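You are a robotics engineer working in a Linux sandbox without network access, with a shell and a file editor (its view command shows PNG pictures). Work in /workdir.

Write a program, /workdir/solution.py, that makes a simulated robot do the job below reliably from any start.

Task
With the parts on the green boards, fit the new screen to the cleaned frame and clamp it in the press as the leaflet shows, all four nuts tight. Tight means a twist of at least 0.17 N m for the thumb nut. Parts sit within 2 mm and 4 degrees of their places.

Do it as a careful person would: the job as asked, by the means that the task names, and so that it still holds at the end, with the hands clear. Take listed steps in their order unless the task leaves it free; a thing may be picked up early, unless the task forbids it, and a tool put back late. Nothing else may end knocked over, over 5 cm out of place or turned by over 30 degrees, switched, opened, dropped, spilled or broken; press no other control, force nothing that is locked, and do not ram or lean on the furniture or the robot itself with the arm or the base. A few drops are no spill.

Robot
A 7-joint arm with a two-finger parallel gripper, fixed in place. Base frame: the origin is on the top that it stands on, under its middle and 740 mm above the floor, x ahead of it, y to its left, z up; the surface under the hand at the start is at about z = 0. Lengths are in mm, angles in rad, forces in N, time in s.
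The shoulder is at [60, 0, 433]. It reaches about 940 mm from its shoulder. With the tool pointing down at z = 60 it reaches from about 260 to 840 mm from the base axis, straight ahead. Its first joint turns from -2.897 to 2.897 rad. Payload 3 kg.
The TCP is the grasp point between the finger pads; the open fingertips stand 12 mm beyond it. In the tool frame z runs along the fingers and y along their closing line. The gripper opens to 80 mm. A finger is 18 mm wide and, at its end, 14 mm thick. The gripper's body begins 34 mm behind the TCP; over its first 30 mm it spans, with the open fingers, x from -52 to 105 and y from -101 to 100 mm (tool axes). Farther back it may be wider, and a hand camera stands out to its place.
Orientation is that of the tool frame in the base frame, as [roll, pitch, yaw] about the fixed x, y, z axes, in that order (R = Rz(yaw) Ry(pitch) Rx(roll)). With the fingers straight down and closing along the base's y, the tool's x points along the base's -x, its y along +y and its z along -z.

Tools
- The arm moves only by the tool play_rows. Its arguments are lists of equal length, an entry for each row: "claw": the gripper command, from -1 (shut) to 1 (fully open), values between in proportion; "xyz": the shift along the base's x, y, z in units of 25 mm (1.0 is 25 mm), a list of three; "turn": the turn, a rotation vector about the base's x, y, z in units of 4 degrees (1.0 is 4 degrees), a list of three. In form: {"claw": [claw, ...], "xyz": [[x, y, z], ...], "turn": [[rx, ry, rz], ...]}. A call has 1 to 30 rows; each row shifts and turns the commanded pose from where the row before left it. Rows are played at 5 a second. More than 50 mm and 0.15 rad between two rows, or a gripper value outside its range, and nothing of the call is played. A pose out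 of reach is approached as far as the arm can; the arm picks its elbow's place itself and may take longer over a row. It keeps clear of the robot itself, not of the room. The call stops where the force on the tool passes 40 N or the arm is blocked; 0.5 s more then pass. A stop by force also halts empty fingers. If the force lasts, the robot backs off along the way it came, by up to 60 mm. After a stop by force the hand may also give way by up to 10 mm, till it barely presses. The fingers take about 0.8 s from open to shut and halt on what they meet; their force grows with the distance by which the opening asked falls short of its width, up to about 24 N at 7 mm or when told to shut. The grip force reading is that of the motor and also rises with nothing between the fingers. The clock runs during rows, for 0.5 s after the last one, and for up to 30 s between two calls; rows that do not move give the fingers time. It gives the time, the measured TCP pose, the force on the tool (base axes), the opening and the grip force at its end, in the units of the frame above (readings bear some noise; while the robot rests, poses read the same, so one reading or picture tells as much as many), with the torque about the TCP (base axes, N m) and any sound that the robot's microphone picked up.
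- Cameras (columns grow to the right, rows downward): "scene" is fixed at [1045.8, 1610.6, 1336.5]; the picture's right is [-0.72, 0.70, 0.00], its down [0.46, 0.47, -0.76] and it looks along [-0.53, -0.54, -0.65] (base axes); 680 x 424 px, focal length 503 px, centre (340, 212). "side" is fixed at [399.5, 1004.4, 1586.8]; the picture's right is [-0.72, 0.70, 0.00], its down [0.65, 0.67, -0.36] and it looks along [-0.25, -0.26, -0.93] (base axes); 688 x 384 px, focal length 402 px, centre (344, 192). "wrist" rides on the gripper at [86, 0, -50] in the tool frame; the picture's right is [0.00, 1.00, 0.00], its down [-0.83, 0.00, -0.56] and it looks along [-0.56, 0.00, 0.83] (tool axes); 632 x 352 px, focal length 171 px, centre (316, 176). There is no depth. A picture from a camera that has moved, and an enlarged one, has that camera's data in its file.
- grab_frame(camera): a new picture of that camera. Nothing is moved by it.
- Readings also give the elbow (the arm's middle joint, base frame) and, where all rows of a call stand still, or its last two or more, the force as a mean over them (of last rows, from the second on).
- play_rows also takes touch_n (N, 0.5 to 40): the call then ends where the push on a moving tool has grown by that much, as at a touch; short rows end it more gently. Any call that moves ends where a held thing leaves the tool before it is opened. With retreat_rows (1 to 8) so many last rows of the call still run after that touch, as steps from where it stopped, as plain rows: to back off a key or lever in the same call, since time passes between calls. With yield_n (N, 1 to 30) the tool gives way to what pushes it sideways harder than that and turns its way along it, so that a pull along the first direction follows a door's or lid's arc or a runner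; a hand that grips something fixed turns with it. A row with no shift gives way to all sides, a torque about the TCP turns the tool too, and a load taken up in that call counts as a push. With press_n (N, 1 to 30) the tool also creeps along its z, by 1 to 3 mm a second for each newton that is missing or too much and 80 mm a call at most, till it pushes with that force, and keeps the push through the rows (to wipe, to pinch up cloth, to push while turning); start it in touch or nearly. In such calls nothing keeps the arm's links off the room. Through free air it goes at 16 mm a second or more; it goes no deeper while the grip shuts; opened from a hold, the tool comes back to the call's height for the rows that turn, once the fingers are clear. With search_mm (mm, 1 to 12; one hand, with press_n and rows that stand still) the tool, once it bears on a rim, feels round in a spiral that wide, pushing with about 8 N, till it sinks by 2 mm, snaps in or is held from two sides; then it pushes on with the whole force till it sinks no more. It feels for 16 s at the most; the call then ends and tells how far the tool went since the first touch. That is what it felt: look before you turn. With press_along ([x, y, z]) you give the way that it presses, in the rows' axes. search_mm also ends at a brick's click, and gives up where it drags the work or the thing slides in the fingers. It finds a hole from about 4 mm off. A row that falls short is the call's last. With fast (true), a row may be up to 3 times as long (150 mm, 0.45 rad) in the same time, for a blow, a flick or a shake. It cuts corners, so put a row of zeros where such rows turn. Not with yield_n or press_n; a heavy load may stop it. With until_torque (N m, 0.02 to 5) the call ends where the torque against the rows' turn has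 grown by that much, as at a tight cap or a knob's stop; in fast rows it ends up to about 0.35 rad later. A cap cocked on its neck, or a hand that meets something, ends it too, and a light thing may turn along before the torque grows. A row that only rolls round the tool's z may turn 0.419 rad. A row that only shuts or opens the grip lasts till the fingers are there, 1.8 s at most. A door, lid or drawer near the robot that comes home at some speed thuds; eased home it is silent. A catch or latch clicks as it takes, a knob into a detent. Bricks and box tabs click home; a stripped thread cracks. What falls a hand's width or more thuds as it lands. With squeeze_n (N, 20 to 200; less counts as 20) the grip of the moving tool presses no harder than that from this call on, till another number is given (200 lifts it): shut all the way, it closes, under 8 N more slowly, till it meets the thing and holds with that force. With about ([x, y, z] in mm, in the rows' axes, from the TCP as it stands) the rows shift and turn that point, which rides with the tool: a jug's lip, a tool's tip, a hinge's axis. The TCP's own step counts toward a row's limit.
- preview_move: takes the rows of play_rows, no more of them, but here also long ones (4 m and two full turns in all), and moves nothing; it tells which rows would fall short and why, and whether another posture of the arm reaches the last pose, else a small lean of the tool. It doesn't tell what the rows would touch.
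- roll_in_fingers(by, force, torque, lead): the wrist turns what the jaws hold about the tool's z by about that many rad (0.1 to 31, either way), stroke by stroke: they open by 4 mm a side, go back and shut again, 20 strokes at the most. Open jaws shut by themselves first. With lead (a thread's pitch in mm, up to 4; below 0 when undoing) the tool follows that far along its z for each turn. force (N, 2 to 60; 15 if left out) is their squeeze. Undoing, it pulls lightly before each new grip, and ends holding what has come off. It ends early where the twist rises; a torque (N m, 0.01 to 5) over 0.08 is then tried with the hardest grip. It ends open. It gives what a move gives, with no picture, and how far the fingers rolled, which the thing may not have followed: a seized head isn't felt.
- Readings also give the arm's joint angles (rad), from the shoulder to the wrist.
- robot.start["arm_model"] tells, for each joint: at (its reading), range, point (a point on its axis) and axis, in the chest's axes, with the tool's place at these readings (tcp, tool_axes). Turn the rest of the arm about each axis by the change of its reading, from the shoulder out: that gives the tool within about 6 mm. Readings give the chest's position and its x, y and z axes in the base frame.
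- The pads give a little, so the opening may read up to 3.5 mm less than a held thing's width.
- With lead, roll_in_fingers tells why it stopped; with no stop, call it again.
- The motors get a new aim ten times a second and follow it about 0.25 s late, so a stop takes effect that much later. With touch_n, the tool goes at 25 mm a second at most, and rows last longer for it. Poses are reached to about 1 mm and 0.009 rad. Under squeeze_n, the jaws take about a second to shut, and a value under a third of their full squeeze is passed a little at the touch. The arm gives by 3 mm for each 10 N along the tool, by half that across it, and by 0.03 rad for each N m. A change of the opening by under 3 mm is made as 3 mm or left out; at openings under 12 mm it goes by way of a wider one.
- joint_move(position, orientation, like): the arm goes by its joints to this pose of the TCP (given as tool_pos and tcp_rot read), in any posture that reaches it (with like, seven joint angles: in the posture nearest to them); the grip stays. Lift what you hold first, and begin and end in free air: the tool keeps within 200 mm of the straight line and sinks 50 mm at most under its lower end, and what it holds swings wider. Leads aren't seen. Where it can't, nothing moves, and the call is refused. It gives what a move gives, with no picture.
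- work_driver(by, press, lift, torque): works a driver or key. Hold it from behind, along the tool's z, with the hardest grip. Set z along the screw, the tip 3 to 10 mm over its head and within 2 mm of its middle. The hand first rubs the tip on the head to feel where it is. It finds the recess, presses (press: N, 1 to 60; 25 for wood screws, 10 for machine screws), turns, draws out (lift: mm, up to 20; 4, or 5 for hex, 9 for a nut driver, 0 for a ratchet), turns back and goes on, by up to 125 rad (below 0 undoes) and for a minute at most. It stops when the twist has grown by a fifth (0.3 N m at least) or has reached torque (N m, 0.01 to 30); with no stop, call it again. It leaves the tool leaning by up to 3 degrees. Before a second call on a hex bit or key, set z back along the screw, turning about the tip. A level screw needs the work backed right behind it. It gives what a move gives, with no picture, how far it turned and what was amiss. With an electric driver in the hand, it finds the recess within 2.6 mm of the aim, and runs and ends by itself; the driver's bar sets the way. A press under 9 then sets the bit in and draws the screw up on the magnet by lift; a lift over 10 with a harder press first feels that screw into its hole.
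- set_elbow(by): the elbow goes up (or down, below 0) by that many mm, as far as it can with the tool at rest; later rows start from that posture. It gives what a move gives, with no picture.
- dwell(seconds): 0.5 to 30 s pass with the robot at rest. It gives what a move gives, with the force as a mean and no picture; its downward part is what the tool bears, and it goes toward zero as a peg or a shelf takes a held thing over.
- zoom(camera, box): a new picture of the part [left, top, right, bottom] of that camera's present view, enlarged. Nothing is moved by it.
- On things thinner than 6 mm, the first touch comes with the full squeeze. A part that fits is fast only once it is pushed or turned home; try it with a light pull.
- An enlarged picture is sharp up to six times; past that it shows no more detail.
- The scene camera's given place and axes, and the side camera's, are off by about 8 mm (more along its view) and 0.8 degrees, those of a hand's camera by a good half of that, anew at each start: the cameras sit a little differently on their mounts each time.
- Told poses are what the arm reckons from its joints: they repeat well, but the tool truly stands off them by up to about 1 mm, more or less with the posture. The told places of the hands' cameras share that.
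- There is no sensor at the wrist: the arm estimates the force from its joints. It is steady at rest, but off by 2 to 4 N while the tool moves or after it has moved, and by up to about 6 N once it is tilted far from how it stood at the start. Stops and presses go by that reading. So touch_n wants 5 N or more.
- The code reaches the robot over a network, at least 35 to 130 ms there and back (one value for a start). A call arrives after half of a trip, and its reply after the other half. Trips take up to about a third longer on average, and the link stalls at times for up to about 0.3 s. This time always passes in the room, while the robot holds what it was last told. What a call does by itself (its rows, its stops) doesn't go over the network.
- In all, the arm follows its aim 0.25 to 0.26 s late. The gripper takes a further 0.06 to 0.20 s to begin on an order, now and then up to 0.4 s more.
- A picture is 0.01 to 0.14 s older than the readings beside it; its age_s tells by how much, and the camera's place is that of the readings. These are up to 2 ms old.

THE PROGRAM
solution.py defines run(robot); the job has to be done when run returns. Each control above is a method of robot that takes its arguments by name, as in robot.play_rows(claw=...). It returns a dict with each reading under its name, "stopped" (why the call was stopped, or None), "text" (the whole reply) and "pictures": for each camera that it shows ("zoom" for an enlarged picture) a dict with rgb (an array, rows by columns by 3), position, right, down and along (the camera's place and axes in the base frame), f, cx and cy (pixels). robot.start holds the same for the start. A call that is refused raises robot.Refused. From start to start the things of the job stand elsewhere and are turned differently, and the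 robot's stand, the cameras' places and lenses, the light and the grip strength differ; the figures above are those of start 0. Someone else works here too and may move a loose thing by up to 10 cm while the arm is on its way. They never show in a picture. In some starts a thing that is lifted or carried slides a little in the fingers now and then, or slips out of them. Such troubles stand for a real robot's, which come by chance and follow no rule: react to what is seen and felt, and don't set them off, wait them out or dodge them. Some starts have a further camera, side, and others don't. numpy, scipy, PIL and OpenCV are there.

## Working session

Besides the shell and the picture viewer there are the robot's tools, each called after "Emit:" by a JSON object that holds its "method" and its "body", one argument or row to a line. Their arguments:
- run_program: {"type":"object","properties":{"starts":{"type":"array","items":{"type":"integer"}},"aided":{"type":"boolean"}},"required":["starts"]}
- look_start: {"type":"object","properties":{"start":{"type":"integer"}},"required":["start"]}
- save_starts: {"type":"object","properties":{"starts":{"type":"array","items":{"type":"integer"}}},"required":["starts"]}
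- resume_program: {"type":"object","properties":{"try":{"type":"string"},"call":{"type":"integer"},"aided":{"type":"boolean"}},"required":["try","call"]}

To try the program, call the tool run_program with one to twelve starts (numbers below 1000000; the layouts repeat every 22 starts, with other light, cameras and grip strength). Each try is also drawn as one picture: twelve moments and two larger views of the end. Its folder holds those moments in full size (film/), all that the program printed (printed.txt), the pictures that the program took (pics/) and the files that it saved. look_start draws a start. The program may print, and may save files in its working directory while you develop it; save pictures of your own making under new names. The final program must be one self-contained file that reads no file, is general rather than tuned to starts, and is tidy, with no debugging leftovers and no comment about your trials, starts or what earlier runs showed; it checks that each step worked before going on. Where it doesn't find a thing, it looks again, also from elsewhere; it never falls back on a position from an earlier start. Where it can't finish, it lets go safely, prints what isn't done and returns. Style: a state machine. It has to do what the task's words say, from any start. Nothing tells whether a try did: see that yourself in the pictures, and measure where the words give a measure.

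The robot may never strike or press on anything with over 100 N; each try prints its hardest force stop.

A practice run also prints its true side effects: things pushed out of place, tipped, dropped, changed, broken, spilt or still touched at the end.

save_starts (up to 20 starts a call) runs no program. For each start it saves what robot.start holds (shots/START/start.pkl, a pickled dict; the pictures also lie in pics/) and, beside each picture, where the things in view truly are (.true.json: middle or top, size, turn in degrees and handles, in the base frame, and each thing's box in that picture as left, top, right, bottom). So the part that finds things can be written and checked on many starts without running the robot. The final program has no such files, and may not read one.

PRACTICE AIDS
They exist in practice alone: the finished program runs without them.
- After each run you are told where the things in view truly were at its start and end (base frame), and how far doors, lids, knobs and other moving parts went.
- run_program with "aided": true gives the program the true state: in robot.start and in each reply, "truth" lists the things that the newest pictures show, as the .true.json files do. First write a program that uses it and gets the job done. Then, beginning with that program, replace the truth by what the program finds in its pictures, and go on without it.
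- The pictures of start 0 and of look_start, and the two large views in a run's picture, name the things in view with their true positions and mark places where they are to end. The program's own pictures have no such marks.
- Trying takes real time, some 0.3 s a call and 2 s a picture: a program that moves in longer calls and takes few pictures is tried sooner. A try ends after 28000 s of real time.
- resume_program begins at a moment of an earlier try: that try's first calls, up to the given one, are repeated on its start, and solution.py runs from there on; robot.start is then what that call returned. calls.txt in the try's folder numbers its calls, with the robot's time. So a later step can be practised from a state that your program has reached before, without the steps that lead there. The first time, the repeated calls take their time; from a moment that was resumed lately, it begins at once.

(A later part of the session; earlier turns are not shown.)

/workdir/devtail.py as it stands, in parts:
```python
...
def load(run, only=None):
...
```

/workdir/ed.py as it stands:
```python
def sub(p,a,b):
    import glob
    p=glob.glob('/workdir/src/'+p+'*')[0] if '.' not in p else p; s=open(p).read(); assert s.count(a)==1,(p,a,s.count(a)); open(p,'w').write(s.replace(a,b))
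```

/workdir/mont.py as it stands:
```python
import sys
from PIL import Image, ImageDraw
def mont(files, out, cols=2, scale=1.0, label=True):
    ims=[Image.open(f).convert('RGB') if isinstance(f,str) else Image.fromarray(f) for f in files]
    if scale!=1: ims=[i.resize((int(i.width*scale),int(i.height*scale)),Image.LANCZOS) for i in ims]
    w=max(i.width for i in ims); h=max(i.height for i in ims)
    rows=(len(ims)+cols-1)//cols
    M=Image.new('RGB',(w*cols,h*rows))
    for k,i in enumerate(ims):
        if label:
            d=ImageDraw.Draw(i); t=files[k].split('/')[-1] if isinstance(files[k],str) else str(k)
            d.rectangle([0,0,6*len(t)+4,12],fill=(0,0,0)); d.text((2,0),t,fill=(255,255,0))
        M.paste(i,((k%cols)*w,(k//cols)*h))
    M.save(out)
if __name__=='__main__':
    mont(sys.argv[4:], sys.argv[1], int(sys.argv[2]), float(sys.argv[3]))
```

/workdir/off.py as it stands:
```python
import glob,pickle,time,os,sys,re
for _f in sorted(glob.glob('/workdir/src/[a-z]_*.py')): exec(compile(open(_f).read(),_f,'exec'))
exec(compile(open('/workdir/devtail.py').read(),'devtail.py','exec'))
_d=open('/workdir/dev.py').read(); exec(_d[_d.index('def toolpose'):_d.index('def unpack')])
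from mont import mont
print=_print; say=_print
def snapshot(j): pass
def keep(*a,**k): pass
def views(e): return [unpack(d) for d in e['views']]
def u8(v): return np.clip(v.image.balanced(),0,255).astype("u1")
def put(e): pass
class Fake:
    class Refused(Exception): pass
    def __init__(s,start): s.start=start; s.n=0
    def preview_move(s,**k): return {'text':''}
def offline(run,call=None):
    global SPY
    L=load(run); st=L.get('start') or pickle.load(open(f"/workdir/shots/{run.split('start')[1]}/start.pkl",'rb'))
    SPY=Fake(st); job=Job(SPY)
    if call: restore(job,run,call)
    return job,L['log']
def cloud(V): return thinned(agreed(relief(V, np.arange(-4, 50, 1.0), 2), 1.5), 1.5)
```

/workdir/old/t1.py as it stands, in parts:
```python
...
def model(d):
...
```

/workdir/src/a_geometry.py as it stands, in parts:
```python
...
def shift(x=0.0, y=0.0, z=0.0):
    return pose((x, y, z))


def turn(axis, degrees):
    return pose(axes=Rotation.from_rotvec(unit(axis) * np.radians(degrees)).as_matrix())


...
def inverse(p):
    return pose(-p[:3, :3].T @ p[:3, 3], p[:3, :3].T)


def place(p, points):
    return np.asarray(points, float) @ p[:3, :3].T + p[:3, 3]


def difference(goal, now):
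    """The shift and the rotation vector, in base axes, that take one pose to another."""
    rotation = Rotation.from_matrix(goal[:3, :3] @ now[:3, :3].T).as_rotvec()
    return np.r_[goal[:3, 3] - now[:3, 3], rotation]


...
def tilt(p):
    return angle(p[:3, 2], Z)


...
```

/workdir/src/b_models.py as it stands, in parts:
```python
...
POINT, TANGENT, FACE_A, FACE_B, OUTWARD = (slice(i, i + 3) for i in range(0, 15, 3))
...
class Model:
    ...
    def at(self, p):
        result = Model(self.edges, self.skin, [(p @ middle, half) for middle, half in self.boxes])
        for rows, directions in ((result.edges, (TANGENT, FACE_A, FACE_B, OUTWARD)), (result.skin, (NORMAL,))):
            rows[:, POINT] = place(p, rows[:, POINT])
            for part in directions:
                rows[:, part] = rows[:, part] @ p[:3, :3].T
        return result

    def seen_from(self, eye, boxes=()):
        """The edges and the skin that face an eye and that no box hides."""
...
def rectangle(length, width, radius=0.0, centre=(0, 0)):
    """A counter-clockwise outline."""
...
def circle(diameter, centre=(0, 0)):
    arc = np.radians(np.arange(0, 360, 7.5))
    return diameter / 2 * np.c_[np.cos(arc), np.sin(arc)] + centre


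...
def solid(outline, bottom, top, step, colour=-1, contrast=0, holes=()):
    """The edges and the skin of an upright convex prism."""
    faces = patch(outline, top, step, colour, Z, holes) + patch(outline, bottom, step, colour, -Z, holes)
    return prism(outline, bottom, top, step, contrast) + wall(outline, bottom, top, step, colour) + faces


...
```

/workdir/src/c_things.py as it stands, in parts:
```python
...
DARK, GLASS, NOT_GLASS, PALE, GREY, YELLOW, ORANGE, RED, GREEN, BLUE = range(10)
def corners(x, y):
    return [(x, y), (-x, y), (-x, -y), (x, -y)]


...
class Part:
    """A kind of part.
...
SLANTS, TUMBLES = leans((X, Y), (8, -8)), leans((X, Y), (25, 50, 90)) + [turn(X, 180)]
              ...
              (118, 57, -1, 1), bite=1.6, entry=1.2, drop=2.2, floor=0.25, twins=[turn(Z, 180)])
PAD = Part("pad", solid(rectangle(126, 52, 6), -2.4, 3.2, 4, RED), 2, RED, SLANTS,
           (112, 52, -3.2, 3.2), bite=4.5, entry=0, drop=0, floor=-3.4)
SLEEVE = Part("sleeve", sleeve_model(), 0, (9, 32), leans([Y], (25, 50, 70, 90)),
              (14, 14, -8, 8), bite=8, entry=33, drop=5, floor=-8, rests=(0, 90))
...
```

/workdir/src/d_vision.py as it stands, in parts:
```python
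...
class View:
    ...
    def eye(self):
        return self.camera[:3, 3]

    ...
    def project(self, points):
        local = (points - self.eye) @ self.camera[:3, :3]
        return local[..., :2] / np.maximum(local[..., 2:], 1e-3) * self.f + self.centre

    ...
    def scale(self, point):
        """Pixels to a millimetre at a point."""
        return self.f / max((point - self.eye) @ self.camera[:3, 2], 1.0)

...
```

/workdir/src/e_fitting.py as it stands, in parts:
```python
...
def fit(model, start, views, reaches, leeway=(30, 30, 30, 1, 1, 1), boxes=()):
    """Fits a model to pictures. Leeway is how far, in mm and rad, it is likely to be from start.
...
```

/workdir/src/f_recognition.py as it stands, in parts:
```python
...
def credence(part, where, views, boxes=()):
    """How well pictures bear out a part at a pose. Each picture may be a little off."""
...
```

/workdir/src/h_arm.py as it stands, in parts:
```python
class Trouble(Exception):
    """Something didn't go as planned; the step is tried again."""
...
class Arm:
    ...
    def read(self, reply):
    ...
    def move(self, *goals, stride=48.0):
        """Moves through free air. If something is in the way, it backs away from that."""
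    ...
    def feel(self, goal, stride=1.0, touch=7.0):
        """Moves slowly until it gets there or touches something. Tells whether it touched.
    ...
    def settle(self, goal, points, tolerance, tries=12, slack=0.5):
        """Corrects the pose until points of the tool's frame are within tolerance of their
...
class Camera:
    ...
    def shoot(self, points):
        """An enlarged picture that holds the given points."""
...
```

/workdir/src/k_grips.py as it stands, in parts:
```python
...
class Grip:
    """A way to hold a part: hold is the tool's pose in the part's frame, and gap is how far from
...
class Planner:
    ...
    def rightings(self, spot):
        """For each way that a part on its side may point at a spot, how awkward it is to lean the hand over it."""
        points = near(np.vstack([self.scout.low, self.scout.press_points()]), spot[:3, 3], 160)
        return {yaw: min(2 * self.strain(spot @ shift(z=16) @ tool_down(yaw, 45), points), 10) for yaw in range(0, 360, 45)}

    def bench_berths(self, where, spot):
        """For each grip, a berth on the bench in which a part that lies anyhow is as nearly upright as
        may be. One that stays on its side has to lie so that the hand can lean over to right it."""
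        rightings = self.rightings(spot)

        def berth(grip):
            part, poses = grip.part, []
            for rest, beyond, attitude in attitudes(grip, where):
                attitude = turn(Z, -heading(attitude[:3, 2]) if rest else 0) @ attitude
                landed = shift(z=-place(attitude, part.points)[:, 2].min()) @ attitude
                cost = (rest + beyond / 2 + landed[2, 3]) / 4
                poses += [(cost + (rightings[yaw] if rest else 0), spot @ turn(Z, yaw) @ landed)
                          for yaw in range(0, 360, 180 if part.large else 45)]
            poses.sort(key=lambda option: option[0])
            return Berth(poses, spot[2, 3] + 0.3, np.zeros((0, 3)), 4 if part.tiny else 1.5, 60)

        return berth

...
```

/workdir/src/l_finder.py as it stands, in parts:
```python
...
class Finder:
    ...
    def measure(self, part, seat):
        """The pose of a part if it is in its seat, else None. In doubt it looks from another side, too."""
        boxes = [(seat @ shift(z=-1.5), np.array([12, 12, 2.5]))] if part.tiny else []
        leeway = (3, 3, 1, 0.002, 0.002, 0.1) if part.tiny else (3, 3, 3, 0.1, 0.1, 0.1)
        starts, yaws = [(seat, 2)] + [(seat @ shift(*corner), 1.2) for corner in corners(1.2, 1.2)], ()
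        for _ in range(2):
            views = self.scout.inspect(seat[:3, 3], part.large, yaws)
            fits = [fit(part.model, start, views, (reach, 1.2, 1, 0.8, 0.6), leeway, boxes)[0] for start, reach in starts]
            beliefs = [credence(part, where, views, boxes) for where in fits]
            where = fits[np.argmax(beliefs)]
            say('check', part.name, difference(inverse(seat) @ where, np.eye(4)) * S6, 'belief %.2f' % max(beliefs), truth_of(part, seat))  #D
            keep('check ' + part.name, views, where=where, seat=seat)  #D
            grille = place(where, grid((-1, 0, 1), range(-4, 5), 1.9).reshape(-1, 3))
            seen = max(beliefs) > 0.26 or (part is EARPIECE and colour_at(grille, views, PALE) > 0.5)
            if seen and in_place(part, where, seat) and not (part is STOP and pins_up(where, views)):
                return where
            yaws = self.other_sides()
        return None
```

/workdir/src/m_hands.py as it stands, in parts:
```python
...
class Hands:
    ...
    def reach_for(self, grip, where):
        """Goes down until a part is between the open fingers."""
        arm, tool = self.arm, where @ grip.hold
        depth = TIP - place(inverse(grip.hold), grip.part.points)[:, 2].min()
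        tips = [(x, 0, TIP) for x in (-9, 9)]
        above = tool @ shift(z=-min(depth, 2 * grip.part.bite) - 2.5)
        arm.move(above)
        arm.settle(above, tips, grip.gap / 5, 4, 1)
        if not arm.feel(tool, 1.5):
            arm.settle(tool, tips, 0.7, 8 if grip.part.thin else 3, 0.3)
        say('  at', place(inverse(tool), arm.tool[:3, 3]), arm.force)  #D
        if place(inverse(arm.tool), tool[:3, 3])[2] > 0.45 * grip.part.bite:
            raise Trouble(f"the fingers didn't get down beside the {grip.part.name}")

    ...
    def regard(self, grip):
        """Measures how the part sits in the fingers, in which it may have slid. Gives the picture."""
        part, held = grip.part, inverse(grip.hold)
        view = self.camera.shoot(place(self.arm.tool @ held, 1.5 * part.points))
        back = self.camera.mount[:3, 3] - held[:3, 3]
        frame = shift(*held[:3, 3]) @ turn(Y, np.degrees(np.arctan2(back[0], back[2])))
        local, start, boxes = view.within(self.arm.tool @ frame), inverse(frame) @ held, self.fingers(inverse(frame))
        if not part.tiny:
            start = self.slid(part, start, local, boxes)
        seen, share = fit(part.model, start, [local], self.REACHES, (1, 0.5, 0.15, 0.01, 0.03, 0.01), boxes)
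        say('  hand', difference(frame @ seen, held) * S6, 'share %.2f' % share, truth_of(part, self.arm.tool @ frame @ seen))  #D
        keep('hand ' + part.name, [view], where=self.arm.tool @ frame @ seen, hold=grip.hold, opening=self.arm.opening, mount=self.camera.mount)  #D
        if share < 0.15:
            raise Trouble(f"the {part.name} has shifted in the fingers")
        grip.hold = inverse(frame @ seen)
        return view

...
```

```bash
cd /workdir; for s in 110 111 114 117 119; do echo == $s; ./S 051_start$s 0 2000 'check (frame|screen|pad|plate)|sight|^ *[0-9]+ L[0-9]+ +press |thumb \(' ; done; ls runs/051_start111; sed -n 1,125p src/h_arm.py
```

```text
== 110
  65 L1   press [601.6 182.8  12.4] 44.93981610669601
 252 L17  check frame [ 0.0 -0.1  0.6 -0.2 -0.0 -0.1] belief 0.75 
 259 L18    thumb (50, 16.5) -0.94
 266 L18    thumb (-50, -16.5) -1.34
 300 L22    sight [ 1.0 -0.1  0.1] 0.49
 352 L27    sight [ 0.8 -0.1 -0.0] 0.69
 365 L28    sight [0.2 0.1 0.1] 0.66
 425 L33    sight [1.2 0.4 0.0] 0.58
 494 L39    sight [-0.2  0.6  0.2] 0.26
 512 L39    thumb (50, 16.5) -0.10
 519 L39    thumb (-50, -16.5) 0.10
 529 L39  check screen [0.8 0.5 0.0 0.4 0.1 0.1] belief 0.67 
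 564 L43  check pad [ 0.2  0.2 -0.3  0.5  0.0 -0.4] belief 0.63 
 767 L63  check plate [ 0.6 -0.3 -0.3  0.1  0.0  0.1] belief 0.62 
== 111
  64 L1   press [635.6 290.1  12.5] 45.045090471154865
 222 L15  check frame [-0.8  0.7  0.6  0.3  0.5  0.0] belief 0.64 
 228 L16    thumb (50, 16.5) -1.03
 236 L16    thumb (-50, -16.5) -1.33
 356 L30    sight [ 2.2 -0.7 -0.0] 0.46
 364 L31    sight [ 2.6 -0.4 -0.2] 0.49
 423 L36    sight [ 0.3 -0.8 -0.3] 0.35
 484 L41    sight [ 2.4 -0.5  0.1] 0.62
 540 L46    sight [ 1.1 -0.5 -0.0] 0.17
 554 L46    thumb (50, 16.5) -0.20
 562 L46    thumb (-50, -16.5) 0.20
 572 L46  check screen [ 1.8 -1.5  0.6 -0.4  0.3 -0.3] belief 0.64 
 613 L50  check pad [-0.0 -0.2  0.2 -0.1 -0.1  0.1] belief 0.67 
 965 L83  check plate [-0.1 -0.3 -0.5 -0.5  0.0 -0.3] belief 0.63 
== 114
  64 L1   press [494.8 148.6  12.6] 44.93656972252219
 353 L27  check frame [ 0.1  0.1  0.4  0.0 -0.1 -0.0] belief 0.75 
 359 L28    thumb (50, 16.5) -1.00
 366 L28    thumb (-50, -16.5) -1.10
 398 L32    sight [1.0 0.2 0.2] 0.45
 464 L37    sight [0.5 0.3 0.2] 0.45
 470 L38    sight [ 0.7 -0.2  0.1] 0.59
 563 L47    sight [ 0.2 -0.1 -0.1] 0.57
 617 L52    sight [-0.9  0.1  0.1] 0.63
 631 L53    sight [-0.7 -0.1  0.0] 0.64
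 651 L53    thumb (50, 16.5) -0.10
 659 L53    thumb (-50, -16.5) -0.10
 671 L53  check screen [-0.3 -0.8  0.1 -0.1  0.1  0.0] belief 0.71 
 716 L57  check pad [-0.9  0.3  0.0 -0.5  0.0 -0.1] belief 0.81 
 923 L77  check plate [-0.4 -0.1 -0.4 -0.1  0.1 -0.1] belief 0.64 
== 117
  64 L1   press [565.2 289.7  12.8] 44.91146721702295
 253 L17  check frame [ 0.2  0.2  0.2  0.1 -0.1 -0.1] belief 0.81 
 259 L18    thumb (50, 16.5) -0.68
 266 L18    thumb (-50, -16.5) -0.78
 298 L22    sight [ 1.6 -0.2  0.2] 0.48
 356 L27    sight [ 1.6 -0.6  0.0] 0.66
 422 L34    sight [ 0.8 -0.6  0.1] 0.66
 472 L39    sight [ 0.1  0.0 -0.0] 0.18
 488 L39    thumb (50, 16.5) -0.20
 496 L39    thumb (-50, -16.5) -0.20
 506 L39  check screen [ 0.2 -0.7  0.3  0.4 -0.2 -0.2] belief 0.70 
 548 L43  check pad [ 0.8 -0.0  0.1  0.2 -0.1 -0.4] belief 0.85 
 818 L68  check plate [ 0.6 -0.1 -0.7 -0.1 -0.2  0.0] belief 0.51 
== 119
  65 L1   press [529.9 183.2  11.7] 44.948323179367044
 281 L19  check frame [ 0.1 -0.3  0.3  0.0 -0.0  0.1] belief 0.60 
 287 L20    thumb (50, 16.5) -0.44
 294 L20    thumb (-50, -16.5) -0.44
 325 L24    sight [-0.0  0.7  0.1] 0.70
 381 L29    sight [-1.0  0.1 -0.0] 0.68
 443 L35    sight [-0.7  0.1 -0.1] 0.68
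 496 L40    sight [-0.2 -0.2 -0.1] 0.40
 511 L40    thumb (50, 16.5) -0.10
 518 L40    thumb (-50, -16.5) -0.20
 528 L40  check screen [-1.0  0.2 -0.1 -0.2  0.2  0.0] belief 0.69 
 562 L44  check pad [ 0.1  0.9 -0.3 -0.3 -0.4  0.0] belief 0.80 
 882 L72  check plate [ 0.3  0.2 -0.0 -0.0 -0.1 -0.3] belief 0.60 
calls.txt
film
film.png
log.pkl
pics
printed.txt
said.txt
seq.pkl
solution.py


class Trouble(Exception):
    """Something didn't go as planned; the step is tried again."""


class Dropped(Trouble):
    """The held thing has left the fingers."""


class Blocked(Trouble):
    """The hand has met something where the way was thought to be free."""


class Obstructed(Trouble):
    """The held part has landed on something short of its place."""


class OutOfReach(Trouble):
    """There is no clear way to a place."""


class Arm:
    """Moves the tool and works the fingers. Every move starts from the measured pose."""

    def __init__(self, robot):
        self.robot, self.chain = robot, Chain(robot.start)
        self.claw, self.holding = 1.0, False
        self.read(robot.start)

    def read(self, reply):
        self.reply = reply
        self.tool = pose(reply["tool_pos"], Rotation.from_euler("xyz", reply["tcp_rot"]).as_matrix())
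        self.joints, self.opening = np.array(reply["joint angles"]), reply["opening"]
        self.force = np.array(reply["ft_force"])
        if self.holding and (self.opening < 2 or "left the" in (reply["stopped"] or "")):
            self.holding = False
            raise Dropped("the part has left the fingers")
        return reply["stopped"]

    def play(self, steps, **options):
        """Plays steps of six numbers as rows. Gives why they were stopped, if they were."""
        for first in range(0, len(steps), 30):
            rows = np.array(steps[first:first + 30])
            stopped = self.read(self.robot.play_rows(claw=[self.claw] * len(rows), xyz=(rows[:, :3] / 25).tolist(),
                                                     turn=(np.degrees(rows[:, 3:]) / 4).tolist(), **options))
            if stopped:
                return stopped
        return None

    def steps_through(self, goals, stride):
        steps, last = [], self.tool
        for goal in goals:
            step = difference(goal, last)
            count = int(max(np.linalg.norm(step[:3]) / stride, np.linalg.norm(step[3:]) / 0.14)) + 1
            steps, last = steps + [step / count] * count, goal
        return steps

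    def move(self, *goals, stride=48.0):
        """Moves through free air. If something is in the way, it backs away from that."""
        for way in (goals, goals[-1:]):
            steps = self.steps_through(way, stride)
            ends = self.tool[:3, 3] + np.cumsum(steps, 0)[:, :3]
            stopped = self.play(steps)
            if stopped:
                last = steps[np.linalg.norm(ends - self.tool[:3, 3], axis=1).argmin()]
                self.play([-last * min(1, 20 / (np.linalg.norm(last[:3]) + 1e-6))])
                raise Blocked(f"a move was {stopped}")
            miss = np.linalg.norm(self.tool[:3, 3] - goals[-1][:3, 3])
            if miss < 3:
                return
            if miss > 15:
                break
        raise Trouble("a move fell short")

    def rise(self, height, stride=48.0):
        self.move(shift(z=height) @ self.tool, stride=stride)

    def feel(self, goal, stride=1.0, touch=7.0):
        """Moves slowly until it gets there or touches something. Tells whether it touched.

        The force is only an estimate, so a stop counts once the tool gets no farther on a second go.
        """
        for attempt in range(6):
            before = self.tool[:3, 3]
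            stopped = self.play(self.steps_through([goal], stride), touch_n=touch)
            left, went = (np.linalg.norm(self.tool[:3, 3] - point) for point in (goal[:3, 3], before))
            if not stopped or left < 0.8:
                return bool(stopped) or left > 1.5
            if attempt and went < 1:
                break
            stride = min(stride, 0.7)
        return True

    def press(self, force, rows=6, **options):
        """Pushes down with a force for a while, and eases off again. Gives the tool's pose under the push."""
        self.play([np.zeros(6)] * rows, press_n=force, press_along=[0, 0, -1], **options)
        pressed = self.tool
        self.play([np.r_[0, 0, 0.3 * np.clip(self.force[2] - 1, 0, force), 0, 0, 0]])
        return pressed

    def sound(self, goal):
        """Lowers the tool until it bears on something at about a pose. Gives how far above the pose that is."""
        self.feel(shift(z=-1) @ goal, 1.0, 6.0)
        return (self.press(6) - goal)[2, 3]

    def settle(self, goal, points, tolerance, tries=12, slack=0.5):
        """Corrects the pose until points of the tool's frame are within tolerance of their
        places sideways, and within slack in height."""
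        for _ in range(tries):
            errors = place(goal, points) - place(self.tool, points)
            if np.hypot(*errors[:, :2].T).max() < tolerance and abs(errors[:, 2].mean()) < slack:
                return
            self.move(moved(self.tool, 0.8 * difference(goal, self.tool)))

    def set_opening(self, opening):
        claw, self.holding = float(np.clip(opening / 40 - 1, -1, 1)), False
        if claw != self.claw:
            self.claw = claw
            self.play([np.zeros(6)])

    def take_posture(self, goal):
        """Goes by the joints to a pose in free air, with the elbow up. Tells whether it could.
        A long way may be refused, above all with a part in hand; it is then gone in stages."""
        joints = self.chain.solve(goal)
```

```bash
cd /workdir; cat src/f_recognition.py; cat devtail.py
```

```text
# ----------------------------------------------------------------------------------------------
# Telling the parts: roughly in the pictures of a survey, closely in pictures from near by.
# ----------------------------------------------------------------------------------------------

FREE, LEVEL = (30, 30, 30, 1, 1, 1), (30, 30, 30, 0.002, 0.002, 1)


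def colour_share(model, view, boxes=()):
    """How well the least fitting colour of a model's skin is borne out by a picture."""
    skin = model.seen_from(view.eye, boxes)[1]
    skin = skin[view.contains(view.project(skin[:, POINT]))]
    if not len(skin):
        return 0.0
    seen = view.sample(view.project(skin[:, POINT])[None])
    groups = {colour: skin[:, COLOUR] == colour for colour in set(skin[:, COLOUR])}
    return min(likeness(seen, colour)[0, group].mean() for colour, group in groups.items() if group.mean() > 0.04)


def colour_at(points, views, colour):
    return np.mean([likeness(view.sample(view.project(points)[None]), colour).mean() for view in views])


def pins_up(where, views):
    """Whether the pins of a level stop stand on top of it: there they hide its yellow."""
    top = where if where[2, 2] > 0 else where @ STOP.twins[1]
    return colour_at(place(top, grid((-1, 0, 1), (-16, -15, -14, 14, 15, 16), 11).reshape(-1, 3)), views, YELLOW) < 0.65


def credence(part, where, views, boxes=()):
    """How well pictures bear out a part at a pose. Each picture may be a little off."""
    total = 0.0
    for view in views:
        reach = max(0.3, 1.2 / view.scale(where[:3, 3]))
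        seen, share = fit(part.model, where, [view], reach * np.array([2, 1.5, 1]), (0.5,) * 3 + (0.01,) * 3, boxes)
        total += share * (1 + 2 * colour_share(part.model.at(seen), view, boxes)) / 3
    return total / len(views)


def recognise(part, views, point):
    """The likeliest pose of a part near a point, and its credence."""
    step = np.clip(part.radius / 12, 0.6, 3.5)
    coarse, fine = step * np.array([2.5, 2, 1.5, 1.5, 1]), (min(step, 1.5), 1, 0.8, 0.6)
    spans, turning = (8 + 0.2 * part.radius,) * 2 + (8,), np.clip(np.degrees(2 * step / part.radius), 5, 12)

    def tried(start, first, then):
        where, _ = fit(part.model, fit(part.model, start, views, coarse, first)[0], views, fine, then)
        return credence(part, where, views) * (1.15 if then is LEVEL else 1 if where[2, 2] > -0.5 else 0.85), where

    resting = [found for rest in part.rests
               for found in search(part.model, views, pose(point), part.turns_at(rest, turning), spans, step, 3)]
    leaning = search(part.model, views, pose(point), part.leaning_turns(turning), spans, 1.3 * step, 4)
    results = [tried(where, LEVEL, LEVEL) for _, where in resting]
    results += [tried(where, first, FREE) for _, where in resting[:1] + leaning for first in (LEVEL, FREE)]
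    _, best = max(results, key=lambda result: result[0])
    results += [tried(best @ twin, LEVEL, LEVEL if abs(wrap(tilt(best @ twin), 90)) < 0.5 else FREE) for twin in part.twins]
    score, best = max(results, key=lambda result: result[0])
    if part is STOP and abs(best[2, 2]) > 0.95 and pins_up(best, views) == (best[2, 2] > 0):
        best = best @ STOP.twins[1]
    return best @ turn(X, 180) if part is SLEEVE and best[2, 2] < 0 else best, score


class Survey:
    """Pictures of the bench from above, and hunches of where parts are in them.

    It covers what lies within reach of a middle. If it is astray, it is made for a part that has
    left its place and may lie anyhow.
    """

    CELL = 2.0

    def __init__(self, views, middle, reach, astray):
        self.views, self.astray = views, astray
        self.clouds = relief(views, np.arange(-6, 64, 2.0), 2)
        self.cells = np.float32(grid(*(np.arange(c - reach, c + reach, self.CELL) for c in middle[:2]), 10))
        self.ranked = {}

    def colour_map(self, colour):
        corner = self.cells[0, 0]
        to_bench = np.array([[self.CELL, 0, corner[0]], [0, self.CELL, corner[1]], [0, 0, 1]])
        total = np.float32((0, 0.5))
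        for view in self.views:
            seen = np.dstack([likeness(view.image.blurred(-1), colour), np.ones(view.size[::-1])]).astype("f4")
            total = total + cv2.warpPerspective(seen, view.homography(corner[2]) @ to_bench, self.cells.shape[1::-1],
                                                flags=cv2.INTER_LINEAR | cv2.WARP_INVERSE_MAP)
        return total[..., 0] / total[..., 1]

    def bare_top(self):
        """Points of the largest white part of the bench."""
        cells = self.cells[::3, ::3] * (1, 1, 0)
        seen = [np.where(view.contains(view.project(cells)), view.sample(view.project(cells), 2).min(2), 0)
                for view in self.views]
        light = np.sum(seen, 0) / np.maximum(np.count_nonzero(seen, 0), 1)
        white = cv2.erode(np.uint8(light > 0.83 * np.percentile(light, 97)), np.ones((5, 5), "u1"))
        labels = cv2.connectedComponents(white)[1]
        return cells[labels == 1 + np.bincount(labels.ravel())[1:].argmax()]

    def height_map(self, low, high):
        points = np.vstack(self.clouds)
        index = np.round((points[(points[:, 2] > low) & (points[:, 2] < high)] - self.cells[0, 0]) / self.CELL)
        index = index[((index[:, :2] >= 0) & (index[:, :2] < self.cells.shape[1::-1])).all(1)].astype(int)
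        result = np.zeros(self.cells.shape[:2], "f4")
        result[index[:, 1], index[:, 0]] = 1
        return result

    def spots(self, part, at_home):
        """Places that show the sign of a part."""
        by_height = isinstance(part.sign, tuple)
        if at_home:
            signs = -self.colour_map(GREEN)
        elif by_height:
            signs = self.height_map(*part.sign)
        else:
            signs = self.colour_map(part.sign)
        size, spacing = (12, 12) if part is PLATE else (min(*part.high[:2], 25), min(1.2 * part.radius, 50))
        signs = cv2.GaussianBlur(signs, (0, 0), 0.7 * size / self.CELL)
        surround, faintest = (1, 0.05) if at_home else (1.5, 0.01) if by_height and size < 10 else (0.7, 0.05)
        if size < 20:
            signs -= surround * cv2.GaussianBlur(signs, (0, 0), 2 * size / self.CELL)
        for _ in range(30 if part.radius > 20 else 300 if part is SLEEVE else 150):
            _, strength, _, (column, row) = cv2.minMaxLoc(signs)
            if strength < faintest:
                return
            cv2.circle(signs, (column, row), int(spacing / self.CELL), 0, -1)
            yield self.cells[row, column].astype(float)

    def rate(self, part, spot, at_home):
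        """How well a part fits near a spot, and its pose there."""
        views = [view for view in self.views if view.contains(view.project(spot), 5)]
        views = sorted(views, key=lambda view: np.linalg.norm(view.eye - spot))[:3]
        if not views:
            return 0.0, pose(spot)
        step = np.clip(part.radius / 12, 0.7 / views[0].scale(spot), 4)
        span = 12 if part is PLATE else np.clip(0.55 * part.radius, 6, 40)
        turns = part.turns_at(0, np.clip(np.degrees(1.5 * step / part.radius), 5, 20))
        if not part.large and not at_home:
            turns += part.turns_at(90, 15 if part is STOP else 30)
        model, level, rise = (part.model + part.home, 15, 2) if at_home else (part.model, part.high[2] + 9, 9)
        score, where = search(model, views, shift(*spot[:2], level), turns, (span, span, rise), step, 1)[0]
        if at_home:
            score *= 1.5 * np.mean([colour_share(part.home.at(where), view) for view in views])
        if part is SLEEVE:
            score *= 0.5 + self.isolation(part, where)
        return score * (1 + np.mean([colour_share(part.model.at(where), view) for view in views])) / 2, where

    def isolation(self, part, where):
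        """The share that a part has of all that is as high as its top around it."""
        around = np.vstack([near(cloud, where[:3, 3], 2.1 * part.radius) for cloud in self.clouds])
        around = around[around[:, 2] > place(where, part.points)[:, 2].max() - 6]
        return len(near(around, where[:3, 3], part.radius)) / (len(around) + 20)

    def hunches(self, part):
        """The scores and poses that are worth a closer look, the best first."""
        if part not in self.ranked:
            at_home = part.home is not None and not self.astray
            self.ranked[part] = kept = []
            spots = sorted(self.spots(part, at_home), key=lambda spot: (spot[0] // 120, spot[1]))
            for score, where in sorted((self.rate(part, spot, at_home) for spot in spots), key=lambda rated: -rated[0]):
                if all(np.linalg.norm((where - other)[:2, 3]) > 0.7 * part.radius for _, other in kept):
                    kept.append((score, where))
        return self.ranked[part]


# ---- development only
import pickle, time, traceback, sys, io
np.set_printoptions(precision=1, suppress=True, linewidth=200, floatmode='fixed')
LOG = []; TRUTH = {}; CALLS = []; SNAPS = []; NOW = []; SAID = []; SPY = None
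CAP, CPUCAP = 1800, 1400
S6 = np.array([1, 1, 1, 57.3, 57.3, 57.3])
NAMES={'end stop':STOP,'cleaned phone frame':FRAME,'fingerprint reader':READER,'earpiece':EARPIECE,'selfie camera':SELFIE,'replacement screen':SCREEN,'pressure pad':PAD,'stop sleeve':SLEEVE,'press plate':PLATE,'thumb nut':NUT}
KINDS=tuple(NAMES.values())
PN={p.name:p for p in KINDS}
def pack(v): return dict(rgb=v.image.rgb, f=v.f, centre=v.centre, camera=v.camera, tool=v.tool, white=v.image.white)
def unpack(d): return View(dict(rgb=d['rgb'],f=d['f'],cx=d['centre'][0]+.5,cy=d['centre'][1]+.5),d['camera'],d['tool'],d['white'])
def put(e):
    with open('seq.pkl', 'ab') as f: pickle.dump(e, f)
    LOG.append(dict(tag=e['tag']))
def keep(tag, views=(), **k): put(dict(tag=tag, views=[pack(v) for v in views], call=SPY.n, truth=list(NOW), **k))
def load(run, only=None):
    import os
    L = pickle.load(open(f'/workdir/runs/{run}/log.pkl', 'rb')); p = f'/workdir/runs/{run}/seq.pkl'
    if os.path.exists(p):
        f = open(p, 'rb')
        for i in range(len(L['log'])):
            e = pickle.load(f)
            if only is None or e['tag'] in only: L['log'][i] = e
    return L
def say(*a):
    b = io.StringIO(); _print(*a, file=b); SAID.append(f'{SPY.n:4d} L{len(LOG):<3d} ' + b.getvalue())
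_print = print
def print(*a): say('>>', *a); _print(SPY.n, *a)
def truth_of(part, where):
    T = [t for t in NOW if NAMES.get(t['name']) is part]
    if not T: return ''
    t = min(T, key=lambda t: np.linalg.norm(t['centre'] - where[:3, 3]))
    return 'T%s t%d y%d' % (str(t['centre'] - where[:3, 3]).replace(' ', ','), t['tilt'], wrap(t['yaw'] - heading(where[:3, 0]), 360 / (part.folds or 360)))
class Spy:
    def __init__(s, robot, n=0): s.r = robot; s.start = robot.start; s.Refused = robot.Refused; s.n = n; s.note(robot.start); s.fix()
    def fix(s):
        if 'wrist' not in s.start.get('pictures', {}): s.start = {**s.start, 'pictures': s.grab_frame(camera='wrist')['pictures']}
    def peek(s):
        if NOW: s.grab_frame(camera='wrist')
        return NOW
    def note(s, r):
        T = r.get('truth', [])
        T = T if isinstance(T, list) else T['things']
        if T: NOW[:] = T
        for t in T: TRUTH[(t['name'], tuple(t['centre']))] = t
    def __getattr__(s, name):
        def call(**k):
            if s.n > CAP or time.process_time() > CPUCAP: raise RuntimeError('dev cap')
            try: r = getattr(s.r, name)(**k)
            except s.Refused as x: s.n += 1; say('  REFUSED', name, str(x)[:300], k if name == 'joint_move' else ''); raise
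            s.n += 1; s.note(r)
            CALLS.append((s.n, name, {a: b for a, b in k.items() if a not in ('xyz', 'turn', 'claw')}, len(k.get('claw', ())), r.get('text')))
            if r.get('stopped') and 'touch_n' not in k and 'until_torque' not in k: say('  STOP', name, r['stopped'][:150])
            for l in (r.get('text') or '').split('\n'):
                if 'sound' in l.lower() or 'heard' in l.lower(): say('  SOUND', l[:150])
            return r
        return call
def snapshot(job):
    sc, f = job.scout, job.finder
    nm = lambda rows: [(r[0].name,) + tuple(r[1:]) for r in rows]
    SNAPS.append(dict(call=SPY.n, claw=job.arm.claw, press=sc.press, frame=sc.frame, strangers=nm(f.strangers), mount=job.camera.mount, white=job.camera.white, tall=sc.tall, low=sc.low, fitted=nm(sc.fitted),
        left=nm(f.left), sighted=nm(f.sighted), searched=nm(f.searched), missed2=nm(f.missed), astray={p.name: v for p, v in f.astray.items()}, way=[p.name for p in job.in_the_way], ranked=[{p.name: r for p, r in s.ranked.items()} for s in sc.surveys],
        surveys=[i for i, e in enumerate(LOG) if e['tag'] in ('survey', 'around')]))
def restore(job, run, call):
    L = load(run, ('survey', 'around')); st = [s for s in L['snaps'] if s['call'] <= call][-1]; sc, f = job.scout, job.finder
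    un = lambda rows: [(PN[r[0]],) + tuple(r[1:]) for r in rows]
    job.arm.claw = st['claw']; sc.press, sc.tall, sc.low, sc.fitted = st['press'], st['tall'], st['low'], un(st['fitted']); job.camera.mount, job.camera.white = st['mount'], st['white']
    sc.frame = st.get('frame'); f.strangers = un(st.get('strangers', []))
    f.left, f.sighted, f.searched = un(st['left']), un(st.get('sighted', [])), un(st['searched']); f.missed = un(st.get('missed2', [])); f.astray = {PN[n]: v for n, v in st.get('astray', {}).items()}; job.in_the_way = [PN[n] for n in st['way']]
    for i, r in zip(st['surveys'], st['ranked']):
        e = L['log'][i]; put(e); s = Survey([unpack(d) for d in e['views']], *e['args']); s.ranked = {PN[n]: v for n, v in r.items()}; sc.surveys.append(s)
def save():
    with open('log.pkl', 'wb') as f: pickle.dump(dict(log=LOG, calls=CALLS, truth=list(TRUTH.values()), snaps=SNAPS, start={**SPY.start, 'pictures': {'wrist': SPY.start['pictures']['wrist']}}), f)
    with open('said.txt', 'w') as f: f.write(''.join(SAID))
RESUME = None
def first(job): return job.next_step
def run(robot):
    global SPY
    t0 = time.process_time(); SPY = Spy(robot, RESUME[1] if RESUME else 0)
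    try:
        job = Job(SPY)
        if RESUME: restore(job, *RESUME)
        job.run(first(job) if RESUME else job.map_bench)
    except Exception:
        say(traceback.format_exc()); _print(traceback.format_exc()[-600:])
    import resource; _print('peak', resource.getrusage(0).ru_maxrss // 1024, 'calls', SPY.n, 'cpu %.0f' % (time.process_time() - t0), 't', job.arm.reply['t']); save()
```

```bash
cd /workdir; cat > e_.py <<'E'
from ed import sub
sub('c_', '''PAD = Part("pad", solid(rectangle(126, 52, 6), -2.4, 3.2, 4, RED), 2, RED, SLANTS,
           (112, 52, -3.2, 3.2), bite=4.5, entry=0, drop=0, floor=-3.4)
''', '''PAD, SQUEEZED_PAD = (Part("pad", solid(rectangle(126, width, 6), -2.4, 3.2, 4, RED), 2, RED, SLANTS,
                          (112, width, -3.2, 3.2), bite=4.5, entry=0, drop=0, floor=-3.4) for width in (52, 49.8))
''')
sub('m_', '''        part, held = grip.part, inverse(grip.hold)
        view = self.camera.shoot(place(self.arm.tool @ held''', '''        part, held = SQUEEZED_PAD if grip.part is PAD else grip.part, inverse(grip.hold)
        view = self.camera.shoot(place(self.arm.tool @ held''')
sub('m_', '''        arm.move(above)
        arm.settle(above, tips''', '''        if arm.feel(above, 5, 8) and np.linalg.norm((arm.tool - above)[:3, 3]) > 2:
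            raise Trouble(f"something is in the way beside the {grip.part.name}")
        arm.settle(above, tips''')
sub('l_', '''corners(1.2, 1.2)], ()
''', '''corners(1.2, 1.2)], ()
        starts += [(seat @ shift(x), 1.5) for x in (2.4, -2.4, 3.8, -3.8) if part.large]
''')
sub('k_', '''                cost = (rest + beyond / 2 + landed[2, 3]) / 4
                poses += [(cost + (rightings[yaw] if rest else 0), spot @ turn(Z, yaw) @ landed)
                          for yaw in range(0, 360, 180 if part.large else 45)]
''', '''                cost = (rest + beyond / 2 + landed[2, 3]) / 4
                poses += [(cost + fall / 3 + (rightings[yaw] if rest else 0), spot @ shift(z=fall) @ turn(Z, yaw) @ landed)
                          for yaw in range(0, 360, 180 if part.large else 45)
                          for fall in (range(0, 17, 4) if part.tiny and tilt(where) > 135 else [0])]
''')
sub('k_', '''        may be. One that stays on its side has to lie so that the hand can lean over to right it."""''',
'''        may be. One that stays on its side has to lie so that the hand can lean over to right it. To get a
        tiny one off its face, the hand leans so far that it has to let go a little above the bench."""''')
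E
python3 e_.py; cat > q2.py <<'E'
exec(open('off.py').read())
for run in sys.argv[1:]:
    job,_=offline(run); L=load(run,('hand pad','check pad'))['log']
    es=[e for e in L if e['tag']=='hand pad']
    if not es or not [e for e in L if e['tag']=='check pad']: continue
    e=es[-1]; v=views(e)[0]; held=inverse(e['hold'])
    c=[e for e in L if e['tag']=='check pad'][-1]
    say=lambda *a:None
    job.scout.inspect=lambda *a:views(c); in_place=lambda *a:True
    w=job.finder.measure(PAD,c['seat'])
    used=difference(inverse(v.tool)@e['where'],held)
    job.arm.tool=v.tool; job.arm.opening=e['opening']; job.camera.mount=e['mount']; job.camera.shoot=lambda *a:v
    g=Grip(PAD,e['hold'],52,4,0); job.hands.regard(g)
    new=difference(inverse(g.hold),held)
    ch=difference(inverse(c['seat'])@w,np.eye(4))[:3]
    # where the pad would have been with the new in-hand estimate
    d=(inverse(c['seat'])@v.tool)[:3,:3]@(new-used)[:3]
    T=[t for t in c['truth'] if t['name']=='pressure pad']
    print(run,'used',used[[0,1,2]],'new',new[[0,1,2]],'check',ch,'then',ch-d, 'true', place(inverse(c['seat']),T[0]['centre']) if T else '')
E
ls -d runs/049* runs/050* runs/051* | xargs -n1 basename | tr '\n' ' ' > l.txt; cat l.txt; (python3 q2.py $(ls -d runs/049* | xargs -n1 basename) > o1.txt 2>&1 &  python3 q2.py $(ls -d runs/05* | xargs -n1 basename) > o2.txt 2>&1; wait); cat o1.txt o2.txt
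```

```text
049_start20 049_start30 049_start43 049_start56 049_start61 049_start68 049_start69 049_start71 049_start79 049_start80 049_start81 049_start85 050_start79 050_start85 051_start110 051_start111 051_start114 051_start116 051_start117 051_start119 049_start20 used [0.1 0.2 0.3] new [0.2 0.1 0.1] check [-0.1  0.6  0.5] then [-0.2  0.5  0.4] true [-1.1  0.3 -0.3]
049_start30 used [-0.1 -0.1 -0.1] new [-0.0  0.0 -0.2] check [ 0.5  0.4 -0.0] then [ 0.6  0.2 -0.1] true [ 0.9  0.2 -0.4]
049_start43 used [ 0.3 -0.2  0.6] new [0.4 0.2 0.3] check [2.3 0.1 0.1] then [ 2.3  0.5 -0.1] true [ 0.9 -0.8 -0.2]
049_start56 used [-0.1 -0.6 -0.1] new [-0.0  0.0 -0.2] check [-0.4  0.4 -0.2] then [-0.4 -0.2 -0.3] true [-0.5  0.3 -0.6]
049_start61 used [0.2 0.5 0.2] new [ 0.1 -0.2 -0.1] check [-0.6 -1.1 -0.4] then [-0.7 -0.4 -0.7] true [-0.8 -0.9 -0.6]
049_start68 used [0.4 0.4 0.6] new [ 0.5 -0.1  0.4] check [-0.1 -0.6 -0.4] then [-0.0 -0.1 -0.6] true [ 0.3  0.1 -0.5]
049_start69 used [0.2 0.1 0.4] new [ 0.1  0.1 -0.0] check [-0.1  0.2  1.1] then [-0.2  0.1  0.7] true [ 0.8  0.8 -0.6]
049_start80 used [-3.3 -0.1  1.6] new [-0.4 -0.1 -0.3] check [ 3.7 -0.0  0.1] then [ 0.8 -0.1 -1.9] true [ 3.3 -0.6 -0.8]
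049_start81 used [-0.0 -0.6 -0.0] new [ 0.0  0.0 -0.2] check [-0.2 -1.1  1.1] then [-0.2 -0.5  0.9] true [-0.3 -1.0 -0.5]
051_start110 used [-3.0  0.2  1.5] new [-0.3 -0.2 -0.3] check [ 2.3  0.2 -0.3] then [-0.4 -0.1 -2.1] true 
051_start111 used [-1.8  0.0  2.0] new [-0.5  0.0 -0.8] check [-2.3 -0.2  0.1] then [-1.1 -0.2 -2.7] true 
051_start114 used [-0.7 -0.1  1.9] new [ 0.0  0.0 -0.2] check [-0.9  0.3  0.0] then [-0.2  0.2 -2.1] true 
051_start117 used [ 0.7 -0.1  2.3] new [-0.0 -0.1 -0.2] check [ 0.8 -0.0  0.1] then [ 1.5  0.0 -2.4] true 
051_start119 used [-0.7 -0.1  2.9] new [ 0.2 -0.0  0.2] check [ 0.1  0.9 -0.3] then [ 1.0  0.8 -3.1] true 
```

```bash
cd /workdir; cat > q4.py <<'E'
exec(open('off.py').read())
ims=[]
for run in sys.argv[1:]:
    L=load(run,('check pad',))['log']
    c=[e for e in L if e['tag']=='check pad'][-1]; V=views(c); seat=c['seat']; out=[]
    for x in (-3.8,-2.4,-1.2,0,1.2,2.4,3.8):
        w,sh=fit(PAD.model,seat@shift(x),V,(1.5,1.2,1,.8,.6),(3,3,3,.1,.1,.1))
        out.append('%.1f %.2f %.2f'%(place(inverse(seat),w[:3,3])[0],sh,credence(PAD,w,V)))
    print(run,' | '.join(out))
    for v in V[:3]:
      for x in (-63,63):
        p=place(seat,(x,0,0)); cc=v.project(p); r=12*v.scale(p); k=110/r
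        M=np.array([[k,0,110-k*cc[0]],[0,k,110-k*cc[1]]]); im=cv2.warpAffine(u8(v),M,(220,220),flags=cv2.INTER_CUBIC)
        for u in v.project(PAD.model.at(seat).seen_from(v.eye)[0][:,POINT]): cv2.circle(im,tuple(int(x) for x in (M@np.r_[u,1])*16),20,(0,255,0),-1,cv2.LINE_AA,4)
        ims.append(im)
mont(ims,'v/a.png',6,1,label=False)
E
python3 q4.py 049_start43 049_start80 051_start110 051_start111 051_start117
```

```text
049_start43 -3.9 0.43 0.41 | -1.8 0.47 0.40 | -1.0 0.50 0.50 | 0.2 0.53 0.47 | 1.5 0.61 0.57 | 2.3 0.55 0.60 | 3.8 0.52 0.53
049_start80 -3.6 0.52 0.53 | -2.9 0.51 0.52 | -1.1 0.54 0.61 | 0.1 0.57 0.61 | 1.5 0.55 0.56 | 2.7 0.66 0.67 | 3.7 0.72 0.74
051_start110 -4.5 0.58 0.60 | -2.1 0.61 0.64 | -1.7 0.63 0.64 | 0.1 0.58 0.62 | 1.6 0.68 0.74 | 2.3 0.85 0.85 | 3.1 0.69 0.77
051_start111 -3.3 0.57 0.67 | -2.3 0.60 0.69 | -1.3 0.66 0.73 | -0.0 0.58 0.68 | 0.9 0.52 0.63 | 2.3 0.48 0.53 | 3.5 0.48 0.56
051_start117 -3.9 0.57 0.62 | -2.2 0.54 0.66 | -0.9 0.64 0.71 | 0.7 0.70 0.85 | 0.9 0.72 0.84 | 1.7 0.63 0.75 | 3.8 0.60 0.64
```

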